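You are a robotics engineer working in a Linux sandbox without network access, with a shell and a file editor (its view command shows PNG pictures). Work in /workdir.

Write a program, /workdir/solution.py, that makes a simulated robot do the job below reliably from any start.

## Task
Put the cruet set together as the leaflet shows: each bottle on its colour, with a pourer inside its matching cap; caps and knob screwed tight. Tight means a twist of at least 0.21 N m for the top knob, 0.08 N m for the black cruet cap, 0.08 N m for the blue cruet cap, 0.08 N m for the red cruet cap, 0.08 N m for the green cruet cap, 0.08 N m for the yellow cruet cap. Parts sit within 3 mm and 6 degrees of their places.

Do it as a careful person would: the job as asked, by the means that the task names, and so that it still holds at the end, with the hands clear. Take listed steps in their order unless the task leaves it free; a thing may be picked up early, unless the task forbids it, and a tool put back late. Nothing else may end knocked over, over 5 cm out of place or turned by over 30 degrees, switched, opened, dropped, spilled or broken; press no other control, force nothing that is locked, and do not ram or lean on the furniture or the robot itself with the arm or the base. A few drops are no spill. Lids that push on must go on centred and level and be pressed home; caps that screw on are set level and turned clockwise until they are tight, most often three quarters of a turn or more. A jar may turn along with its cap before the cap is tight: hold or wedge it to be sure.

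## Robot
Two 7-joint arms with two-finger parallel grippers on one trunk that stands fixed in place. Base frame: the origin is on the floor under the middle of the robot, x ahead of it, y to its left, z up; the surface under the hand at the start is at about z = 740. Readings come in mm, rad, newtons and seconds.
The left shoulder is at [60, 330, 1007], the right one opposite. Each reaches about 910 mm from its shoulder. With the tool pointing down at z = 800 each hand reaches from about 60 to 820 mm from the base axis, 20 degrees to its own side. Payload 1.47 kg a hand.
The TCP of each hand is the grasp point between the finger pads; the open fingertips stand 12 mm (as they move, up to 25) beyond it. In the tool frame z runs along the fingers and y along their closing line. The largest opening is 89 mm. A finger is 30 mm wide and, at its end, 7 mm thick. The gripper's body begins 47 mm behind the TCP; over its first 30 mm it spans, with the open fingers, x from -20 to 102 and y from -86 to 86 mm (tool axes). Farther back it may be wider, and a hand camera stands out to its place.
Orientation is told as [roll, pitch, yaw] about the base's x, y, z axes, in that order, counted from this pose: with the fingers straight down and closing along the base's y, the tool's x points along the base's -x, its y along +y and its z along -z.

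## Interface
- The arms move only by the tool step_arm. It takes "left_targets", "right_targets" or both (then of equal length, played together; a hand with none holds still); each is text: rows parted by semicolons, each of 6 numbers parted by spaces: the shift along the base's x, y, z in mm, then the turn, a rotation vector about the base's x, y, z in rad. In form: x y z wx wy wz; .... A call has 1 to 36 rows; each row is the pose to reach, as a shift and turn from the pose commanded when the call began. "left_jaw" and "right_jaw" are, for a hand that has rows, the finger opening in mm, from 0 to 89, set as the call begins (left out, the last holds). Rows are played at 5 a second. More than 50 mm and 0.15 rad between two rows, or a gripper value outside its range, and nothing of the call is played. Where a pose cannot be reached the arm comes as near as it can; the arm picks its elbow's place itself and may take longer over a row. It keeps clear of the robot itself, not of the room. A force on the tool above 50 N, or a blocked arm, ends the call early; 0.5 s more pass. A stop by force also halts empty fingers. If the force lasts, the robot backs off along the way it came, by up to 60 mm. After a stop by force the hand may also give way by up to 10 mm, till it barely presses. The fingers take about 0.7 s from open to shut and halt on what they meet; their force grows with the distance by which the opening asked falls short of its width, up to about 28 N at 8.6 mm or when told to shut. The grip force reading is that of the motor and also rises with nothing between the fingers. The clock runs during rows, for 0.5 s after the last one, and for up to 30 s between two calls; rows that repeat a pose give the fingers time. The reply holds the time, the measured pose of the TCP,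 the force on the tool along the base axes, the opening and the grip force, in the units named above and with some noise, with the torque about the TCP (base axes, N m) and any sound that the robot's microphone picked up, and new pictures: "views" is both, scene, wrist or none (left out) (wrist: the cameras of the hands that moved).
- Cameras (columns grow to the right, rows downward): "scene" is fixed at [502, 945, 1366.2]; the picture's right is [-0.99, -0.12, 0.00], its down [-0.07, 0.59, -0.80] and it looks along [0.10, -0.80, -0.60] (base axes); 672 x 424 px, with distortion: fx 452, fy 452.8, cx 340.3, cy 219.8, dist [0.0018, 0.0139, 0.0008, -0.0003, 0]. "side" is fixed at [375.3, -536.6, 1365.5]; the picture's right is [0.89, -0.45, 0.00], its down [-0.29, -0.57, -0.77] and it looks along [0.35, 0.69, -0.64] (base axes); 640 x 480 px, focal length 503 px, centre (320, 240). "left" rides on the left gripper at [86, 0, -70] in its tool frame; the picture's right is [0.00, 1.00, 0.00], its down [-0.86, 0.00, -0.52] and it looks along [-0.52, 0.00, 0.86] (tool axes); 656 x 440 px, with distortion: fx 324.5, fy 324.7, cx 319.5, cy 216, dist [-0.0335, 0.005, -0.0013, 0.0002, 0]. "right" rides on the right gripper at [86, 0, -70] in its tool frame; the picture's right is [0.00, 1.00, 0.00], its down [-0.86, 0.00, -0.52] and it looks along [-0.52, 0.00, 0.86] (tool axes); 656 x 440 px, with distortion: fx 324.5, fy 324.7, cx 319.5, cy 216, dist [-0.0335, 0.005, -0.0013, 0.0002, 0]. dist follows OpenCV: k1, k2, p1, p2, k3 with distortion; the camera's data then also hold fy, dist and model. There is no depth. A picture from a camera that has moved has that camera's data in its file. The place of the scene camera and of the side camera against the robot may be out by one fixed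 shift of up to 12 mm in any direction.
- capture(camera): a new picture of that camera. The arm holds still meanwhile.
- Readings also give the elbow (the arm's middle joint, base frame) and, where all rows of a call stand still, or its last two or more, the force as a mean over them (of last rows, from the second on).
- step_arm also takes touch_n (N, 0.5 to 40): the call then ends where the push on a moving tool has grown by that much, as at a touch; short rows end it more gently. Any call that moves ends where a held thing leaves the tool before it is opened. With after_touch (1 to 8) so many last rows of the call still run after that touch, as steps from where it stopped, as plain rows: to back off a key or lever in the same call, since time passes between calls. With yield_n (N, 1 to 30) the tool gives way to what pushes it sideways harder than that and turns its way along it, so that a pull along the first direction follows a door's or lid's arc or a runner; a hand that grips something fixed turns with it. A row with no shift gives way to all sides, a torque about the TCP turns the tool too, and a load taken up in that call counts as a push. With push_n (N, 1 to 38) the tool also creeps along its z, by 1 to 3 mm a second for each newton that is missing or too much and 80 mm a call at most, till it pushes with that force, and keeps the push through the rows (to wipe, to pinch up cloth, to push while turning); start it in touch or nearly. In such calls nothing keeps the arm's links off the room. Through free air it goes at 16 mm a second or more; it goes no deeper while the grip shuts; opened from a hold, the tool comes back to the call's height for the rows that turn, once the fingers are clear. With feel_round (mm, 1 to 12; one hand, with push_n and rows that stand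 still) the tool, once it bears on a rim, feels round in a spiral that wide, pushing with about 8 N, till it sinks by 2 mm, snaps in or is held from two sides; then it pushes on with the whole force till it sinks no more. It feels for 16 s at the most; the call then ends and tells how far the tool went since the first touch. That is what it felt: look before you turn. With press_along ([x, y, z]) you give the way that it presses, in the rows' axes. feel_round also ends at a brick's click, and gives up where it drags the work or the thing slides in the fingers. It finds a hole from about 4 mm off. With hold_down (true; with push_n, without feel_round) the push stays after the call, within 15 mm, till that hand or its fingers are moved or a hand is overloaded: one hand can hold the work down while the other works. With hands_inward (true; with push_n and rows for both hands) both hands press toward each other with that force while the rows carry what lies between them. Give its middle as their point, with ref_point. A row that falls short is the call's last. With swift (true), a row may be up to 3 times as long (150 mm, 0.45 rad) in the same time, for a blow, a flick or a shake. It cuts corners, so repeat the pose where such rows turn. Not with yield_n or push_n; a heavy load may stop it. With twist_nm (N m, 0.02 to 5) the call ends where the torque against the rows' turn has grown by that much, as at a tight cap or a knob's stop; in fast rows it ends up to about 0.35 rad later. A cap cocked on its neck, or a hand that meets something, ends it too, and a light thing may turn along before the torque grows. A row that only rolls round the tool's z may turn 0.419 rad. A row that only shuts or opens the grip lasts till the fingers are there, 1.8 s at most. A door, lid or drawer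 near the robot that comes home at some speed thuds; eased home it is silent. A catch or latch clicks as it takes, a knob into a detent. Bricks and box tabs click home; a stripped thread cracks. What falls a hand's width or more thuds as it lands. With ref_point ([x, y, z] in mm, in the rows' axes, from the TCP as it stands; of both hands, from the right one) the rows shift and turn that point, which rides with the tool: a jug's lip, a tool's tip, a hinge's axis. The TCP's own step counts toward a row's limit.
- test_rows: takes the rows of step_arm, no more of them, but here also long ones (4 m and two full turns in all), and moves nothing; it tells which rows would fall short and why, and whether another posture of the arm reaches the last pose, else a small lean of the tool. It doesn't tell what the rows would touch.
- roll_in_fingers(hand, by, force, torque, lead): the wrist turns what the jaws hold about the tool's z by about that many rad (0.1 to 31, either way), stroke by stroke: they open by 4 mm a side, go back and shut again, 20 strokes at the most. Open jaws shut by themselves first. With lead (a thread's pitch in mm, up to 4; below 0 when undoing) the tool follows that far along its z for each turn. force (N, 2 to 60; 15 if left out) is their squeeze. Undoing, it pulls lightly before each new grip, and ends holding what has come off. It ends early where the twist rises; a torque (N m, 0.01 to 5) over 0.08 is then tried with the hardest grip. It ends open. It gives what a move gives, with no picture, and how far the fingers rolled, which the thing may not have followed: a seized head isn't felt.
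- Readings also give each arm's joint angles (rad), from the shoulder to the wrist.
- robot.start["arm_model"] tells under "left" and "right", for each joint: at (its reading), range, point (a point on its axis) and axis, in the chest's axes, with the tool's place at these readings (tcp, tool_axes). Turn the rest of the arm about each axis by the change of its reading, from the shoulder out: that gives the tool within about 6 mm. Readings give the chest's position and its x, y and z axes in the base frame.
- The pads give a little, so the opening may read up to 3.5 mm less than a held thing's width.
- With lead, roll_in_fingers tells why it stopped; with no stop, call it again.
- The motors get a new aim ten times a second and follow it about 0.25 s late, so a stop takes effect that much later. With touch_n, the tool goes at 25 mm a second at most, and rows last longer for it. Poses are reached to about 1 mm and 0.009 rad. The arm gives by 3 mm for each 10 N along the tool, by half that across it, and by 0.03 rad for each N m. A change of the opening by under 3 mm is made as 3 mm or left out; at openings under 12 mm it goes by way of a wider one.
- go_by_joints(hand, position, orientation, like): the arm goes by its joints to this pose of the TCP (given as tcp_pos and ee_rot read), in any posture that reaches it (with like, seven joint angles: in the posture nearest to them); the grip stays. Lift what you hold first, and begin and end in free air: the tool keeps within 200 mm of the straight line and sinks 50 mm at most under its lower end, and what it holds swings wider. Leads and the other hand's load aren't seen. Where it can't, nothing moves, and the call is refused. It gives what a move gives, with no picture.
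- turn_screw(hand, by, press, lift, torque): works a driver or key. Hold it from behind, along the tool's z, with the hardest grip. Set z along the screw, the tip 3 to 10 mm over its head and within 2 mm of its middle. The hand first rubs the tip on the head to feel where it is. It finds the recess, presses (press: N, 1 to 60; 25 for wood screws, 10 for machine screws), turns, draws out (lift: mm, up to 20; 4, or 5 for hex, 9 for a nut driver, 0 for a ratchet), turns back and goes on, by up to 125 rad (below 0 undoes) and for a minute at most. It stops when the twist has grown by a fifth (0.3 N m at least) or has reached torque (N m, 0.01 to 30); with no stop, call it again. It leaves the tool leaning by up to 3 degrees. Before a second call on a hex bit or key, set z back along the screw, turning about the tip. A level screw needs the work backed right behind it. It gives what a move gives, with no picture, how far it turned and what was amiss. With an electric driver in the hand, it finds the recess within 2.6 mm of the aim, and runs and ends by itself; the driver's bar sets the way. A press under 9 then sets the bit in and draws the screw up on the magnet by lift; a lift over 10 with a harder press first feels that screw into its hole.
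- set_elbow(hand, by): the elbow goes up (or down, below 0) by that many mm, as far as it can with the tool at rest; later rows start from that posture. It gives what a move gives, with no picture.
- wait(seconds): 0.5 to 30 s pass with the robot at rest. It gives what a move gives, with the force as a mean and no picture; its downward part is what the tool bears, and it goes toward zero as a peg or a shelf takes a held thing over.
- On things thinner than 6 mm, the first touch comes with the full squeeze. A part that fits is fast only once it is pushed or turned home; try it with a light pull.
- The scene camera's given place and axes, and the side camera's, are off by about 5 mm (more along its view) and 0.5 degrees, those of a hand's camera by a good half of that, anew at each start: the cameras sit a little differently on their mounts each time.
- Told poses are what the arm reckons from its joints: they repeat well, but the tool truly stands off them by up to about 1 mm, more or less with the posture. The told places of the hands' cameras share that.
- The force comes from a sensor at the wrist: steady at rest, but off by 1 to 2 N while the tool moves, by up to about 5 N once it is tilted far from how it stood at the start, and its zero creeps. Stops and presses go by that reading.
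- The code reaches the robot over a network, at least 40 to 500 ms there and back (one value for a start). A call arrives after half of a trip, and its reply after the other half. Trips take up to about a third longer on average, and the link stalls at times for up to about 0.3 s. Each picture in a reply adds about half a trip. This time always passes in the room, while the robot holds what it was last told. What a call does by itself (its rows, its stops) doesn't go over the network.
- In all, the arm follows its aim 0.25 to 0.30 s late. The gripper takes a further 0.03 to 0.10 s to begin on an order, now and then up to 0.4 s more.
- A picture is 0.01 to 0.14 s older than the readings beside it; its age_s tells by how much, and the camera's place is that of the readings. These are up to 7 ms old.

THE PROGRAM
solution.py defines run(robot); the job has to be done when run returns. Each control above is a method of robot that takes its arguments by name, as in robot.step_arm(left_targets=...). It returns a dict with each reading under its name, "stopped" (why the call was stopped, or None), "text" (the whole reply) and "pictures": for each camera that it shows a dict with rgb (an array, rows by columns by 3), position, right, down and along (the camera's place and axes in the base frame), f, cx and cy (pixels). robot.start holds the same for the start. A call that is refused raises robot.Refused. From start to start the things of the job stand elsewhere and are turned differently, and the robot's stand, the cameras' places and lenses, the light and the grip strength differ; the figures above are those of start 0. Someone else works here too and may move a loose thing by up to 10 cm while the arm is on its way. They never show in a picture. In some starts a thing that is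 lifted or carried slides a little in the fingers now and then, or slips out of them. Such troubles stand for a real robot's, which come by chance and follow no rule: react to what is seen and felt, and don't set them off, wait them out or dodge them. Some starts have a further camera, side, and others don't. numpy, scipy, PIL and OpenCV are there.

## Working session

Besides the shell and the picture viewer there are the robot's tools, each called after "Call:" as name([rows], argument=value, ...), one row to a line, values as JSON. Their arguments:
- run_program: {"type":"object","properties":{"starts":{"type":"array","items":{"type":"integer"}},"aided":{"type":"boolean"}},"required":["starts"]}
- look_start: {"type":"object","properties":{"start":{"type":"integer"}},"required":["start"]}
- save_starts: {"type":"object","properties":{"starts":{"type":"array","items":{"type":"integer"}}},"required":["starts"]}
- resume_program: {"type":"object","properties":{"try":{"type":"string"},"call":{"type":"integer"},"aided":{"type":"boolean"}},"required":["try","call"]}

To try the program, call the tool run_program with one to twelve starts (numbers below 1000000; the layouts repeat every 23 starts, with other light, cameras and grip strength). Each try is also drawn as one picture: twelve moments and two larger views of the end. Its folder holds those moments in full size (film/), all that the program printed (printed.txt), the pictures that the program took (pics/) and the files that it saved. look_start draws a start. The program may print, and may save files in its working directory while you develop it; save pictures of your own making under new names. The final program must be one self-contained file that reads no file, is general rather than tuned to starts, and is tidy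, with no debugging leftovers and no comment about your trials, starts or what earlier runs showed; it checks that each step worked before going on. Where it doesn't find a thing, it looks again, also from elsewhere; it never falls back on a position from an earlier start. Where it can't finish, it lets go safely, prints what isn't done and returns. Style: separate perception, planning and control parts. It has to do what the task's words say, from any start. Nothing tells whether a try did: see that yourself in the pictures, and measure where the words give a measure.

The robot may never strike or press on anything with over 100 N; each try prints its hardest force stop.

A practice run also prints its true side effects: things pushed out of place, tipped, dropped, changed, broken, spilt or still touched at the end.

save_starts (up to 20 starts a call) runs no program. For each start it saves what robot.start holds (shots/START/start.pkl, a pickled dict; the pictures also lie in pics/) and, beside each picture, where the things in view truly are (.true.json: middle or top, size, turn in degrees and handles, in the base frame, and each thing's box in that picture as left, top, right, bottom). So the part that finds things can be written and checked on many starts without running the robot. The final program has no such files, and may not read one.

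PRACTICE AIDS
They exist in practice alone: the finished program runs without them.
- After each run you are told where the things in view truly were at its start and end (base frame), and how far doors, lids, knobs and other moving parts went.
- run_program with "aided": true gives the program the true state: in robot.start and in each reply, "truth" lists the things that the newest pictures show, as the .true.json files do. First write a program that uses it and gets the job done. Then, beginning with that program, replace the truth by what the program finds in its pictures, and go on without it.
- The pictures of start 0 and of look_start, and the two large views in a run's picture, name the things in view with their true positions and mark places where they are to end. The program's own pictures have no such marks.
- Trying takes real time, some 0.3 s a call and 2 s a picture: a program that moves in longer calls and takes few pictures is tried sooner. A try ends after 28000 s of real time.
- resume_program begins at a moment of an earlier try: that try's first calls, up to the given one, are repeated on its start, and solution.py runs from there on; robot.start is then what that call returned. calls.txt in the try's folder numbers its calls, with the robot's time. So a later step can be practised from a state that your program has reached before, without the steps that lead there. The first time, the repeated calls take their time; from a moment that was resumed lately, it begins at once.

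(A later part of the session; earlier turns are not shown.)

```bash
cd /workdir && ls && wc -l src/* dev/*.py && cat src/00_head.py src/10_catalogue.py
```

```text
data
dev
pics
runs
shots
solution.py
src
start0
tmp
   108 src/00_head.py
   238 src/10_catalogue.py
   251 src/20_views.py
    68 src/25_mount.py
   260 src/30_finding.py
   258 src/40_planning.py
    51 dev/base.py
    44 dev/base2.py
    44 dev/c1.py
    11 dev/crops.py
    20 dev/e1.py
    16 dev/e10.py
    28 dev/e2.py
    31 dev/e3.py
    13 dev/e4.py
    28 dev/e5.py
    12 dev/e6.py
    31 dev/e7.py
    18 dev/e8.py
     9 dev/e9.py
    20 dev/geo.py
    58 dev/lib.py
    12 dev/mont.py
    12 dev/pk.py
    11 dev/pp.py
    13 dev/sh.py
    23 dev/t1.py
     7 dev/t10.py
    23 dev/t11.py
     8 dev/t12.py
    22 dev/t13.py
    42 dev/t2.py
    16 dev/t3.py
    18 dev/t4.py
     6 dev/t5.py
     9 dev/t6.py
    20 dev/t7.py
    15 dev/t8.py
    13 dev/t9.py
  1887 total
"""Assembles the cruet set in the order of its leaflet.

The left hand fits every part. The right hand brings far parts within its reach and holds the
work while the knob and the caps are tightened. All things are found with the hand cameras.

Parts of this file: geometry, catalogue, perception, planning, control, the job.
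Lengths are in mm, angles in rad, forces in N and torques in N m; places are in the base frame.
"""
from collections import Counter
from copy import copy
from dataclasses import dataclass, field, replace
from functools import cached_property, lru_cache
from itertools import product

import cv2
import numpy as np
from scipy import ndimage
from scipy.spatial.transform import Rotation

# --------------------------------------------------------------------------------------------
# Geometry
# --------------------------------------------------------------------------------------------

DEG = np.pi / 180
UP = np.array([0.0, 0.0, 1.0])
norm = np.linalg.norm


def wrap(angle, period=2 * np.pi):
    """The equivalent angle that is nearest to zero."""
    return (angle + period / 2) % period - period / 2


def level(heading):
    """The horizontal unit vector with this heading."""
    return np.stack([np.cos(heading), np.sin(heading), np.zeros_like(heading)], -1)


def heading_of(vector):
    return np.arctan2(vector[1], vector[0])


def turned(rotation_vector):
    return Rotation.from_rotvec(rotation_vector).as_matrix()


def tilted(heading, tilt):
    """Axes whose z is tilted from the vertical toward a heading, with y level."""
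    return turned(UP * heading) @ turned([0.0, tilt, 0.0])


def at_height(point, z):
    return np.array([point[0], point[1], z], float)


def apart(a, b):
    """Horizontal distance."""
    return np.hypot(a[0] - b[0], a[1] - b[1])


def box_distance(excess):
    """Distance from a box, negative inside, given how far a point exceeds it along each axis."""
    return norm(np.maximum(excess, 0), axis=-1) + np.minimum(excess.max(-1), 0)


def headings(period, step):
    """Headings that part a period evenly; both are given in degrees."""
    return np.arange(0, period, step) * DEG


def hand_axes(heading, lean=0.0, toward=None):
    """Tool axes: pointing down with the camera on the side of a heading, then leant toward it or toward another."""
    return turned(lean * np.cross(level(heading if toward is None else toward), UP)) @ tilted(heading, 0) * [1, -1, -1]


class Frame:
    """Something with an origin and axes."""

    def to_base(self, points):
        return self.origin + points @ self.axes.T

    def to_own(self, points):
        return (points - self.origin) @ self.axes

    def moved(self, shift=(0, 0, 0), turn=(0, 0, 0), about=None):
        about = self.middle if about is None else about
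        rotation = turned(turn)
        return replace(self, origin=about + rotation @ (self.origin - about) + shift, axes=rotation @ self.axes)

    def raised(self, by):
        return replace(self, origin=self.origin + by * UP)

    def carried(self, before, after):
        """Where this ends if it rides on a frame that goes from one pose to another."""
        return replace(self, origin=after.to_base(before.to_own(self.origin)), axes=after.axes @ before.axes.T @ self.axes)


@dataclass(eq=False)
class Pose(Frame):
    """A pose of a tool."""
    origin: np.ndarray
    axes: np.ndarray

    @property
    def middle(self):
        return self.origin


# --------------------------------------------------------------------------------------------
# Catalogue: the shapes of the kit and of the gripper
# --------------------------------------------------------------------------------------------

TABLE = 740.0
MAT = TABLE + 10.0
COLOURS = ("blue", "red", "green", "yellow", "black")  # anticlockwise round the stand
SLOT_RADIUS = 58.0
SLOT_ANGLE = 72 * DEG
SLOTS = SLOT_RADIUS * level(SLOT_ANGLE * np.arange(5))


class Shape:
    """A part made of parallel tubes; its own z runs from its foot to its top.

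    tubes: (x, y, bottom, top, outer radius, inner radius)
    rims:  (x, y, z, radius) of the circles that show as edges
    rests: the tilts at which it can lie on a flat surface
    """

    def __init__(self, name, tubes, rims, middle, rests=(0,), spacing=2.5):
        self.name, self.middle = name, middle
        self.rests = np.array(rests) * DEG
        self.tubes, self.rims = np.array(tubes, float), np.array(rims, float)
        self.height = self.tubes[:, 3].max()
        self.radius = (norm(self.tubes[:, :2], axis=1) + self.tubes[:, 4]).max()
        self.rim_points, outward = self.circles(self.rims, spacing)
        self.rim_tangents = np.cross(UP, outward)
        self.sections = np.array([(x, y, z, r) for x, y, low, high, r, _ in self.tubes if high - low > 7
                                  for z in np.linspace(low + 2, high - 2, int((high - low) / spacing) + 1)]).reshape(-1, 4)
        hoops = [(x, y, z, r) for x, y, low, high, r, _ in self.tubes
                 for z in np.linspace(low, high, int((high - low) / 9) + 2)]
        self.skin = self.circles(hoops, 5.0)[0]
        self.hulls = [self.circles([(x, y, low, r), (x, y, high, r)], r / 3)[0] for x, y, low, high, r, _ in self.tubes]

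    @staticmethod
    def circles(circles, spacing):
        """Points on circles, and the outward direction at each."""
        outward = [level(np.linspace(0, 2 * np.pi, max(10, int(2 * np.pi * c[3] / spacing)), endpoint=False))
                   for c in circles]
        return np.vstack([np.array(c[:3]) + c[3] * o for c, o in zip(circles, outward)]), np.vstack(outward)

    def hides(self, points, eye, swell):
        """Whether the shape, swollen by that much, lies between each point and the eye (own axes)."""
        x, y, low, high, outer, inner = self.tubes.T
        ray = (eye - points)[..., None]
        px, py, pz = points[..., 0, None] - x, points[..., 1, None] - y, points[..., 2, None]
        dx, dy, dz = ray[..., 0, :], ray[..., 1, :], ray[..., 2, :] + 1e-9
        a, b = np.clip((low - swell - pz) / dz, 0, 1), np.clip((high + swell - pz) / dz, 0, 1)
        first, last = np.minimum(a, b), np.maximum(a, b)
        nearest = np.clip(-(px * dx + py * dy) / (dx * dx + dy * dy + 1e-9), first, last)
        off = [np.hypot(px + t * dx, py + t * dy) for t in (nearest, first, last)]
        return ((last > first) & (off[0] < outer + swell) & (np.maximum(off[1], off[2]) > inner - swell)).any(-1)

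    def outline(self, eyes):
        """Edge points, their tangents and whether they show, for each of several eyes (own axes)."""
        eyes = eyes[:, None]
        toward = (eyes - self.sections[:, :3]) * [1, 1, 0]
        bearing = np.arctan2(toward[..., 1], toward[..., 0])
        spread = np.arccos(np.minimum(1, self.sections[:, 3] / (norm(toward, axis=-1) + 1e-9)))
        sides = [self.sections[:, :3] + self.sections[:, 3:] * level(bearing + s * spread) for s in (-1, 1)]
        points = np.concatenate([np.broadcast_to(self.rim_points, (len(eyes),) + self.rim_points.shape), *sides], 1)
        tangents = np.vstack([self.rim_tangents, np.tile(UP, (2 * len(self.sections), 1))])
        shows = ~self.hides(points, eyes, -0.7)
        shows[:, len(self.rim_points):] &= np.tile(spread > 0.5, 2)
        return points, tangents, shows

    def distance(self, points):
        """How far each point (own axes) is from the shape, negative inside."""
        x, y, low, high, outer, inner = self.tubes.T
        off, z = np.hypot(points[..., :1] - x, points[..., 1:2] - y), points[..., 2:]
        across = np.maximum(off - outer, np.where(inner > 0, inner - off, -np.inf))
        return box_distance(np.stack([across, np.maximum(low - z, z - high)], -1)).min(-1)


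class Slab:
    """A flat box that lies on its own xy plane; lines: (x, y, x, y) drawn on it."""

    def __init__(self, name, size, lines=()):
        self.name, self.half, self.height, self.middle = name, np.array(size) / 2, size[2], size[2] / 2
        self.radius = norm(self.half[:2])
        x, y, _ = self.half
        sides = [(-x, -y, x, -y), (x, -y, x, y), (x, y, -x, y), (-x, y, -x, -y)]
        self.skin = self.strokes(sides, 4)[0]
        self.rim_points, self.rim_tangents = self.strokes([*sides, *lines], 9)
        self.hulls = [np.array(list(product((-x, x), (-y, y), (0, self.height))))]

    def strokes(self, lines, spacing):
        ends = np.insert(np.array(lines, float).reshape(-1, 2, 2), 2, self.height, axis=2)
        points = [np.linspace(a, b, int(norm(b - a) / spacing), endpoint=False) for a, b in ends]
        return np.vstack(points), np.vstack([np.tile((b - a) / norm(b - a), (len(p), 1)) for p, (a, b) in zip(points, ends)])

    def hides(self, points, eye, swell):
        start, ray = points - self.middle * UP, eye - points + 1e-9
        a, b = (-self.half - swell - start) / ray, (self.half + swell - start) / ray
        return np.maximum(np.minimum(a, b).max(-1), 0.01) < np.maximum(a, b).min(-1)

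    def outline(self, eyes):
        points = np.broadcast_to(self.rim_points, (len(eyes),) + self.rim_points.shape)
        return points, self.rim_tangents, np.ones(points.shape[:2], bool)

    def distance(self, points):
        return box_distance(abs(points - self.middle * UP) - self.half)


class Wedge(Slab):
    """A leaning board with a solid prop behind it."""

    def __init__(self, name, size, lean, lines):
        super().__init__(name, (*size, size[0] * np.sin(2 * lean) / 2), lines)
        x, y, _ = self.half
        self.lean = lean
        up = np.array([np.sin(lean), 0, np.cos(lean)])
        strips = [np.array(list(product((s, s + x / 12), (-y, y), [self.height]))) for s in np.arange(-12, 12) * x / 12]
        self.hulls = [np.vstack([strip, strip - np.outer((strip - strips[0][0]) @ up, up)]) for strip in strips]


def on_axis(*rows):
    return [(0, 0, *row) for row in rows]


def on_slots(*rows):
    return [(x, y, *row) for x, y, _ in SLOTS for row in rows]


def sleeve_shape(name, length):
    return Shape(name, on_axis((0, length, 8.85, 0)),
                 on_axis((0, 8.85), (length, 8.85), (0, 4.4), (length, 4.4)), length / 2, (0, 90))


STAND = Shape("stand", on_axis((0, 14.7, 92.3, 0), (14.7, 16, 91, 0), (16, 150, 4, 0)) + on_slots((16, 23.2, 28.1, 22.1)),
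              on_axis((14.3, 91.9)) + on_slots((16.8, 28), (23, 27.8), (21.3, 22.3), (16.6, 22.3)), 16, spacing=5)
GUARD = Shape("guard", on_axis((0, 20, 11.9, 0)) + on_slots((0, 4.6, 26.6, 23.4)),
              on_axis((20, 11.7), (20, 4.3)) + on_slots((0, 26.4), (4.5, 26.5), (4.4, 23.5), (1.5, 23.6)), 4, spacing=5)
SHORT_SLEEVE = sleeve_shape("short sleeve", 36)
LONG_SLEEVE = sleeve_shape("long sleeve", 66)
SLEEVES = (SHORT_SLEEVE, LONG_SLEEVE)
KNOB = Shape("knob", on_axis((0, 23.4, 15.9, 0), (23.4, 26, 14.3, 0)),
             on_axis((0.3, 15.7), (23, 16), (26, 14.2), (0, 4.4)), 13, (0, 90, 180))
BOTTLE = Shape("bottle", on_axis((0, 2.3, 19.5, 0), (2.3, 72, 21, 0), (72, 78, 17, 0), (78, 97, 10.9, 0)),
               on_axis((2.7, 20.9), (44.8, 21.1), (68.2, 21.2), (97, 10.9), (96.8, 7.8)), 57, (0, 90), spacing=3)
POURER = Shape("pourer", on_axis((0, 10.6, 6.9, 0), (10.6, 13, 10.5, 0), (13, 26, 5.6, 0)),
               on_axis((0, 6.7), (12.4, 10.4), (26, 5.7), (26, 2.7)), 11.8, (0, 73, 108, 180), spacing=1.8)
CAP = Shape("cap", on_axis((0, 31, 15.5, 0), (31, 33, 14.4, 0)),
            on_axis((0.6, 15.4), (32.4, 14.5), (0, 12.5)), 16.5, (0, 90, 180))
PEG = Shape("peg", on_axis((0, 20, 3.9, 0)), on_axis((0, 3.9), (20, 3.8)), 10)
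HOLDER = Shape("holder", on_axis((0, 7.5, 11.3, 8)), on_axis((0, 11), (7.2, 11.3), (7.5, 8)), 4)
LEFT_MAT = Slab("left mat", (299, 230, 10))
RIGHT_MAT = Slab("right mat", (299, 289, 10))
FITTINGS = {LEFT_MAT: [(PEG, -104.5, y) for y in (0, 70)], RIGHT_MAT: [(HOLDER, x, -45.3) for x in range(-120, 121, 60)]}
LEAFLET = Wedge("leaflet", (298, 420), 60 * DEG, [(-140.5, -200, -140.5, 200), (-54, -200, -54, 200), (-140, 0, -54, 0)])


@dataclass(eq=False)
class Part(Frame):
    """A shape at a pose; origin is the middle of its foot."""
    shape: Shape
    origin: np.ndarray
    axes: np.ndarray = field(default_factory=lambda: np.eye(3))
    colour: str = ""
    score: float = 0.0

    @property
    def name(self):
        return f"{self.colour} {self.shape.name}".strip()

    @property
    def kind(self):
        return self.shape, self.colour

    @property
    def axis(self):
        return self.axes[:, 2]

    @property
    def tilt(self):
        return np.arccos(np.clip(self.axes[2, 2], -1, 1))

    @property
    def heading(self):
        """That of its axis if it lies, else that of its own x."""
        return heading_of(self.axis if abs(self.axis[2]) < 0.9 else self.axes[:, 0])

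    @property
    def middle(self):
        return self.along(self.shape.middle)

    @property
    def top(self):
        return self.along(self.shape.height)

    def along(self, z):
        return self.origin + z * self.axis

    def skin(self):
        return self.to_base(self.shape.skin)


def resting(shape, place, support, heading=0.0, tilt=0.0, colour=""):
    """The part that rests on a surface with its middle over a place."""
    axes = tilted(heading, tilt)
    drop = max((shape.middle - z) * np.cos(tilt) + tube[4] * np.sin(tilt) for tube in shape.tubes for z in tube[2:4])
    return Part(shape, at_height(place, support + drop) - shape.middle * axes[:, 2], axes, colour)


def upmost(part):
    """The same part; a sleeve, which is alike at both ends, with its upper end as its top."""
    return part.moved(turn=np.pi * part.axes[:, 1]) if part.shape in SLEEVES and part.axis[2] < -0.5 else part


def fingertip(opening):
    """How far the fingertips stand beyond the TCP."""
    return np.interp(opening, [20, 31, 42, 60, 75, 89], [25, 24.4, 23.3, 20.5, 16.8, 12])


def finger_boxes(opening):
    """The fingers and their links as boxes (x, x, y, y, z, z) in tool axes."""
    half, tip = opening / 2, fingertip(opening)
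    one = [(-15, 15, half, half + 7, tip - 10, tip),
           (-15, 15, half, half + 12.5, tip - 38, tip - 10),
           (-15, 15, half + 1, half + 18, tip - 48, tip - 38),
           (-15, 15, half + 1, half + 28, tip - 56, tip - 48),
           (-15, 15, 0, half + 40, tip - 64, tip - 56),
           (-15, 15, 0, max(half + 50, 62), tip - 95, tip - 64)]
    return np.array(one + [(a, b, -d, -c, e, f) for a, b, c, d, e, f in one])


# The rest of the hand: palm, body, plug, camera and wrist.
HAND_BOXES = np.array([(-22, 37, -50, 50, -70, -47), (-38, 38, -50, 50, -150, -70), (-56, -30, -18, 18, -118, -80),
                       (37, 106, -24, 24, -105, -62), (-42, 42, -42, 42, -290, -150)], float)

# Where the fingers take a part that stands or lies: height on its axis and width there.
STANDING_GRIP = {SHORT_SLEEVE: (30, 17.7), LONG_SLEEVE: (54, 17.7), GUARD: (17, 24), KNOB: (16, 31.9),
                 BOTTLE: (92, 22), POURER: (23, 11.2), CAP: (28, 31), STAND: (132, 8)}
LYING_GRIP = {SHORT_SLEEVE: (21, 17.7), LONG_SLEEVE: (38, 17.7), KNOB: (16, 31.9),
              BOTTLE: (55, 42), POURER: (11.8, 21), CAP: (20, 31)}
```

```bash
cd /workdir && cat src/20_views.py src/25_mount.py
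```

```text
# --------------------------------------------------------------------------------------------
# Perception: pictures, and fitting shapes to their edges
# --------------------------------------------------------------------------------------------

def sample(image, pixels):
    """The image's values at these pixels, zero outside it."""
    flat = pixels.reshape(-1, 2).astype(np.float32)
    rows = np.pad(flat, ((0, -len(flat) % 1024), (0, 0))).reshape(-1, 1024, 2)
    values = cv2.remap(image, rows, None, cv2.INTER_LINEAR) if len(flat) else np.zeros((0, 0) + image.shape[2:])
    return values.reshape((-1,) + image.shape[2:])[:len(flat)].reshape(pixels.shape[:-1] + image.shape[2:])


def grown(mask, pixels):
    return cv2.dilate(mask, cv2.getStructuringElement(cv2.MORPH_ELLIPSE, (2 * pixels + 1,) * 2))


def ramp(values, zero, one):
    return np.clip((values - zero) / (one - zero), 0, 1)


def gradients(image):
    """The colour gradient's square, times the cosine and sine of twice its angle, and alone."""
    tone = np.log(image + 0.15)
    grey = tone.mean(2, keepdims=True)
    tone = grey + 1.5 * cv2.GaussianBlur(tone - grey, (0, 0), 0.8)
    gx, gy = (cv2.Sobel(tone, -1, *order, scale=0.125) for order in ((1, 0), (0, 1)))
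    xx, yy, xy = (a @ np.full(3, 1 / 3, np.float32) for a in (gx * gx, gy * gy, gx * gy))
    return xx - yy, 2 * xy, xx + yy


def grain_of(image, noise):
    """Edge direction at each pixel as cosine and sine of twice its angle, fading where it is flat."""
    cosine, sine, square = gradients(image)
    return np.dstack([cosine, sine]) / (square + 0.015 ** 2 + 4 * noise)[..., None]


# Hue and its tolerance in degrees, and the saturations between which each paint lies.
PAINTS = {"red": (0, 16, 0.38, 2), "yellow": (51, 11, 0.45, 2), "green": (128, 38, 0.25, 2), "blue": (224, 18, 0.48, 2),
          "wood": (30, 12, 0.22, 0.82), "mat": (210, 35, 0.13, 0.5)}


def paint(colours, name):
    """How much each colour looks like a paint, from 0 to 1; the table's colour is (1, 1, 1)."""
    hue, saturation, value = cv2.cvtColor(colours.reshape(1, -1, 3), cv2.COLOR_RGB2HSV).reshape(colours.shape).T
    if name == "black":
        like = ramp(value, 0.6, 0.42) * ramp(saturation * value, 0.1, 0.06) * (value > 0)
    elif name == "pale":
        like = ramp(value, 0.35, 0.55) * ramp(saturation, 0.24, 0.14)
    else:
        middle, tolerance, least, most = PAINTS[name]
        like = (ramp(abs(wrap(hue - middle, 360)), tolerance + 3, tolerance - 3)
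                * ramp(saturation, least - 0.05, least + 0.05) * ramp(saturation, most + 0.05, most - 0.05))
    return like.T


class Camera:
    """What has been learnt about a hand camera: how it sits on its mount and how it renders the table."""

    def __init__(self):
        self.shift, self.turn = np.zeros(3), np.zeros(3)  # tool axes; the turn is about the fingertips
        self.tint = np.full(3, 128.0)


class View:
    """A picture of a hand camera, with the pose of the tool that carried it."""
    PIVOT = np.array([10.0, 0.0, 15.0])

    def __init__(self, picture, tcp, tool_axes, opening, camera):
        self.picture, self.tcp, self.tool_axes, self.opening, self.camera = picture, tcp, tool_axes, opening, camera
        self.focal = np.array([picture["f"], picture.get("fy", picture["f"])])
        self.centre = np.array([picture["cx"], picture["cy"]])
        self.distortion = np.array(picture.get("dist", np.zeros(5)), float)
        self.image = cv2.GaussianBlur((picture["rgb"] / camera.tint).astype(np.float32), (0, 0), 0.8)
        self.align()

    def align(self):
        """Sets the camera's pose from the told one and the mount's correction, and masks the fingers."""
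        pivot = self.tcp + self.tool_axes @ self.PIVOT
        rotation = turned(self.tool_axes @ self.camera.turn)
        self.eye = pivot + rotation @ (self.picture["position"] - pivot) + self.tool_axes @ self.camera.shift
        self.axes = rotation @ np.array([self.picture[key] for key in ("right", "down", "along")]).T
        hidden = np.zeros(self.image.shape[:2], np.uint8)
        for box in finger_boxes(self.opening):
            if box[5] > -30:
                corners = np.array(list(product(*box.reshape(3, 2))))
                pixels = self.project(self.tcp + corners @ self.tool_axes.T)
                cv2.fillConvexPoly(hidden, cv2.convexHull(pixels.astype(np.int32)), 1)
        hidden[:1], hidden[-20:], hidden[:, :1], hidden[:, -1:] = 1, 1, 1, 1
        self.clear = 1 - grown(hidden, 4).astype(np.float32)

    def project(self, points):
        local = (points - self.eye) @ self.axes
        depth = np.maximum(local[..., 2], 1.0)
        x, y = np.clip(local[..., 0] / depth, -2, 2), np.clip(local[..., 1] / depth, -2, 2)
        k1, k2, p1, p2, k3 = self.distortion
        rr = x * x + y * y
        radial = 1 + rr * (k1 + rr * (k2 + rr * k3))
        bent = [x * radial + 2 * p1 * x * y + p2 * (rr + 2 * x * x), y * radial + p1 * (rr + 2 * y * y) + 2 * p2 * x * y]
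        return np.stack(bent, -1) * self.focal + self.centre

    def screened(self, points, parts):
        hidden = np.zeros(points.shape[:-1], bool)
        for part in parts:
            hidden |= part.shape.hides(part.to_own(points), part.to_own(self.eye), 1.0)
        return hidden

    def sees(self, points, screens=()):
        """Whether points lie in the picture, behind neither the fingers nor any of these parts."""
        return (sample(self.clear, self.project(points)) > 0.9) & ~self.screened(points, screens)

    def colours(self, points):
        return sample(self.image, self.project(points))

    def normals(self, points, tangents):
        """Pixels of edge points, the edges' unit normals in the picture, and how little they are foreshortened."""
        pixels = self.project(points)
        along = self.project(points + 0.5 * tangents) - pixels
        length = norm(along, axis=-1, keepdims=True) + 1e-9
        full = 0.5 * self.focal[0] / np.maximum((points - self.eye) @ self.axes[:, 2], 1)
        return pixels, along[..., ::-1] * [1, -1] / length, np.minimum(length[..., 0] / full, 1)

    @cached_property
    def grain(self):
        return grain_of(self.image, self.noise) * self.clear[..., None]

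    @cached_property
    def noise(self):
        return np.median(gradients(self.image[:240])[2][::3, ::3])

    def covered(self, parts, margin=0):
        """The pixels that these parts cover."""
        mask = np.zeros(self.clear.shape, np.uint8)
        for part in parts:
            for hull in part.shape.hulls:
                cv2.fillConvexPoly(mask, cv2.convexHull(np.rint(self.project(part.to_base(hull))).astype(np.int32)), 1)
        return grown(mask, margin)

    def without(self, parts, mats=()):
        """This view less what these parts cover and less the mats' edges."""
        rest = copy(self)
        rest.clear = self.clear * (1 - self.covered(parts, 3))
        cover = self.covered(mats)
        rest.grain = self.grain * (rest.clear * (1 - grown(cover, 3) * grown(1 - cover, 3)))[..., None]
        return rest

    def agreement(self, pixels, normals):
        """From 1, where the picture has an edge with this normal, to -1 where its edge runs across."""
        grain = sample(self.grain, pixels)
        nx, ny = normals[..., 0], normals[..., 1]
        return grain[..., 0] * (nx * nx - ny * ny) + grain[..., 1] * 2 * nx * ny

    def edge_offsets(self, points, tangents, span):
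        """For edge points: pixels to the picture's nearest edge, its weight, and pixels per mm of shift."""
        pixels, normals, fullness = self.normals(points, tangents)
        steps = np.arange(-span - 1, span + 1.1, 0.5)
        line = pixels[:, None] + steps[:, None] * normals[:, None]
        aside = normals[:, None, ::-1] * [1, -1]
        profile = sum(sample(self.image, line + k * aside) for k in (-1.2, 0, 1.2)) / 3
        slope = norm(profile[:, 2:] - profile[:, :-2], axis=2) / (profile.mean((1, 2))[:, None] + 0.15)
        before, here, after, steps = slope[:, :-2], slope[:, 1:-1], slope[:, 2:], steps[2:-2]
        merit = np.sqrt(here) * (here >= before) * (here > after) * np.exp(-(steps / span) ** 2)
        pick = np.arange(len(points)), merit.argmax(1)
        fine = 0.25 * (after - before)[pick] / np.maximum((2 * here - before - after)[pick], 1e-6)
        weight = (merit[pick] > 0) * fullness * here[pick] ** 2 / (here[pick] ** 2 + 0.06 ** 2)
        rate = np.stack([((self.project(points + e) - pixels) * normals).sum(1) for e in 0.1 * np.eye(3)], 1) / 0.1
        return steps[pick[1]] + np.clip(fine, -0.5, 0.5), weight, rate


def screens_for(view, place, reach, parts):
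    """Those of the parts that may hide something within reach of a place."""
    ray = view.eye - place
    near = []
    for part in parts:
        centre = part.along(part.shape.height / 2)
        share = np.clip((centre - place) @ ray / (ray @ ray), 0, 1)
        if norm(place + share * ray - centre) < reach + np.hypot(part.shape.radius, part.shape.height / 2):
            near.append(part)
    return near


def visible_edges(part, view, others=()):
    points, tangents, shows = part.shape.outline(part.to_own(view.eye)[None])
    points, tangents = part.to_base(points[0][shows[0]]), tangents[shows[0]] @ part.axes.T
    seen = view.sees(points, screens_for(view, part.middle, part.shape.radius + part.shape.height / 2, others))
    return points[seen], tangents[seen]


def edge_score(part, views, others=()):
    """How well the pictures bear out the part's edges, from about 0 to 1."""
    total = weight = 0.0
    for view in views:
        pixels, normals, fullness = view.normals(*visible_edges(part, view, others))
        total += fullness @ view.agreement(pixels, normals)
        weight += fullness.sum()
    return total / (weight + 10)


def robust_solve(rates, offsets, weights, slack, so_far, scale):
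    """The step that explains edge offsets, ignoring strays; slack is how far each unknown may go in all."""
    slack = np.maximum(slack, 1e-7)
    step = np.zeros(len(slack))
    for _ in range(4):
        w = 0.5 * weights / (1 + ((offsets - rates @ step) / scale) ** 2) ** 2
        step = np.linalg.solve((rates.T * w) @ rates + np.diag(slack ** -2.0),
                               rates.T @ (w * offsets) - so_far / slack ** 2)
    return step


def refine(part, views, slack, others=(), spans=(4, 3, 2, 2)):
    """Moves a part onto its edges; slack is its freedom to shift along and turn about x, y and z."""
    so_far = np.zeros(6)
    for span in spans:
        rows = []
        for view in views:
            points, tangents = visible_edges(part, view, others)
            if len(points):
                offsets, weights, rate = view.edge_offsets(points, tangents, span)
                rows.append(np.column_stack([offsets, weights, rate, np.cross(points - part.middle, rate)]))
        if not rows:
            break
        rows = np.vstack(rows)
        step = robust_solve(rows[:, 2:], rows[:, 0], rows[:, 1], np.array(slack, float), so_far, 0.7 * span)
        so_far += step
        part = part.moved(step[:3], step[3:])
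    return replace(part, score=edge_score(part, views, others))


def search(guesses, views, reach, pitch, others=()):
    """Slides each of several poses of one shape over a level grid; returns each at its best place."""
    shape = guesses[0].shape
    line = np.arange(-reach, reach + 1e-6, pitch)
    shifts = np.array([(x, y) for x in line for y in line if np.hypot(x, y) <= reach + pitch / 2], np.float32)
    origins, axes = np.array([g.origin for g in guesses]), np.array([g.axes for g in guesses])
    total, weight = np.zeros((len(guesses), len(shifts))), np.zeros(len(guesses))
    for view in views:
        points, tangents, shows = shape.outline(np.einsum("hi,hij->hj", view.eye - origins, axes))
        which, index = np.nonzero(shows)
        points = origins[which] + np.einsum("nij,nj->ni", axes[which], points[shows])
        tangents = np.einsum("nij,nj->ni", axes[which], tangents[index])
        seen = ~view.screened(points, screens_for(view, guesses[0].middle, shape.radius + shape.height / 2, others))
        which, points, tangents = which[seen], points[seen], tangents[seen]
        pixels, normals, fullness = (a.astype(np.float32) for a in view.normals(points, tangents))
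        rate = np.stack([view.project(points + e) - pixels for e in np.eye(3)[:2]], 1).astype(np.float32)
        votes = view.agreement(pixels[:, None] + shifts @ rate, normals[:, None])
        share = (which == np.arange(len(guesses))[:, None]) * fullness
        total += share @ votes
        weight += share.sum(1)
    scores = total / (weight[:, None] + 10)
    return [replace(g.moved((*shifts[s.argmax()], 0)), score=s.max()) for g, s in zip(guesses, scores)]


# --------------------------------------------------------------------------------------------
# Perception: how a camera sits on its mount
# --------------------------------------------------------------------------------------------

# Edges of one finger as the camera sees them: from, to and a direction out of the finger (tool axes, y from the pad).
SHUT_FINGER = [((15, 6.1, 7), (15, 6.1, 21), (0, 1, 0)), ((15, 2, 22.8), (15, 5, 22.8), (0, 0, 1)),
               ((15, 11.8, -15), (15, 11.8, 3), (0, 1, 0)), ((15, 7.5, 4.4), (15, 10.5, 4.4), (0, 0, 1))]
OPEN_FINGER = [((15, 7.4, -4), (15, 7.4, 9), (0, 1, 0)), ((15, 2.5, 10.7), (15, 6.5, 10.7), (0, 0, 1)),
               ((-12, 0, 10.7), (10, 0, 10.7), (0, 0, 1)), ((-14.5, 0, -12), (-14.5, 0, 8), (-1, 0, 0))]


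def finger_edges(view):
    """Points on the fingers' outline, its tangents and outward directions."""
    edges = np.array(SHUT_FINGER if view.opening < 40 else OPEN_FINGER, float)
    edges[:, :2, 1] += view.opening / 2
    edges = np.vstack([edges, edges * [1, -1, 1]]) @ view.tool_axes.T
    start, end, outward = np.repeat(edges, 8, 0).transpose(1, 0, 2)
    share = np.tile(np.linspace(0, 1, 8), len(edges))[:, None]
    return view.tcp + start + share * (end - start), (end - start) / norm(end - start, axis=1)[:, None], outward


def find_fingers(camera, views):
    """Shifts the camera to where the dark fingers stand out best against what lies behind them."""
    shifts = np.array(list(product(np.arange(-13.0, 14), repeat=3)))
    contrast = 0
    for view in views:
        points, _, outward = (a[1::3] for a in finger_edges(view))
        tone = np.log(view.image.mean(2) + 0.2)
        inner, outer = (sample(tone, view.project(points + side * outward - (shifts @ view.tool_axes.T)[:, None]))
                        for side in (-1.2, 1.2))
        contrast += (outer - inner).sum(1)
    camera.shift = camera.shift + shifts[contrast.argmax()]


def calibrate(finger_views, views=(), things=(), others=()):
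    """Corrects the cameras' mounts till the fingers fit and all views agree on the things; returns these."""
    cameras, things = list(dict.fromkeys(view.camera for view in finger_views)), list(things)
    slack = np.array([(4, 4, 4, 0.006, 0.006, 0.006)] * len(cameras) + [(3, 3, 0, 0, 0, 0.05)] * len(things))
    sightings = [(view, None) for view in finger_views] + list(product(views, range(len(things))))
    for span in (5, 4, 3, 2, 2):
        rows = []
        for view, i in sightings:
            view.align()
            points, tangents = finger_edges(view)[:2] if i is None else visible_edges(things[i], view, others)
            offsets, weights, rate = view.edge_offsets(points, tangents, span)
            lever = points - view.tcp - view.tool_axes @ view.PIVOT
            rates = np.zeros((len(points), *slack.shape))
            rates[:, cameras.index(view.camera)] = -np.hstack([rate @ view.tool_axes, np.cross(lever, rate) @ view.tool_axes])
            if i is not None:
                rates[:, len(cameras) + i] = np.hstack([rate, np.cross(points - things[i].middle, rate)])
            rows.append(np.column_stack([offsets, weights * (1 if i is None else 0.2), rates.reshape(-1, slack.size)]))
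        rows = np.vstack(rows)
        so_far = np.array([(*camera.shift, *camera.turn) for camera in cameras] + [np.zeros(6)] * len(things))
        steps = robust_solve(rows[:, 2:], rows[:, 0], rows[:, 1], slack.ravel(), so_far.ravel(), 0.7 * span).reshape(-1, 2, 3)
        for camera, (shift, turn) in zip(cameras, steps):
            camera.shift, camera.turn = camera.shift + shift, camera.turn + turn
        things = [thing.moved(*step) for thing, step in zip(things, steps[len(cameras):])]
    for view in [*finger_views, *views]:
        view.align()
    return things


def table_tint(view):
    """How the camera renders the bare strip of table in front of the robot."""
    strip = np.array(list(product(range(330, 420, 5), range(-200, 500, 5), [TABLE])))
    return np.percentile(view.colours(strip[view.sees(strip)]), 65, axis=0) * view.camera.tint
```

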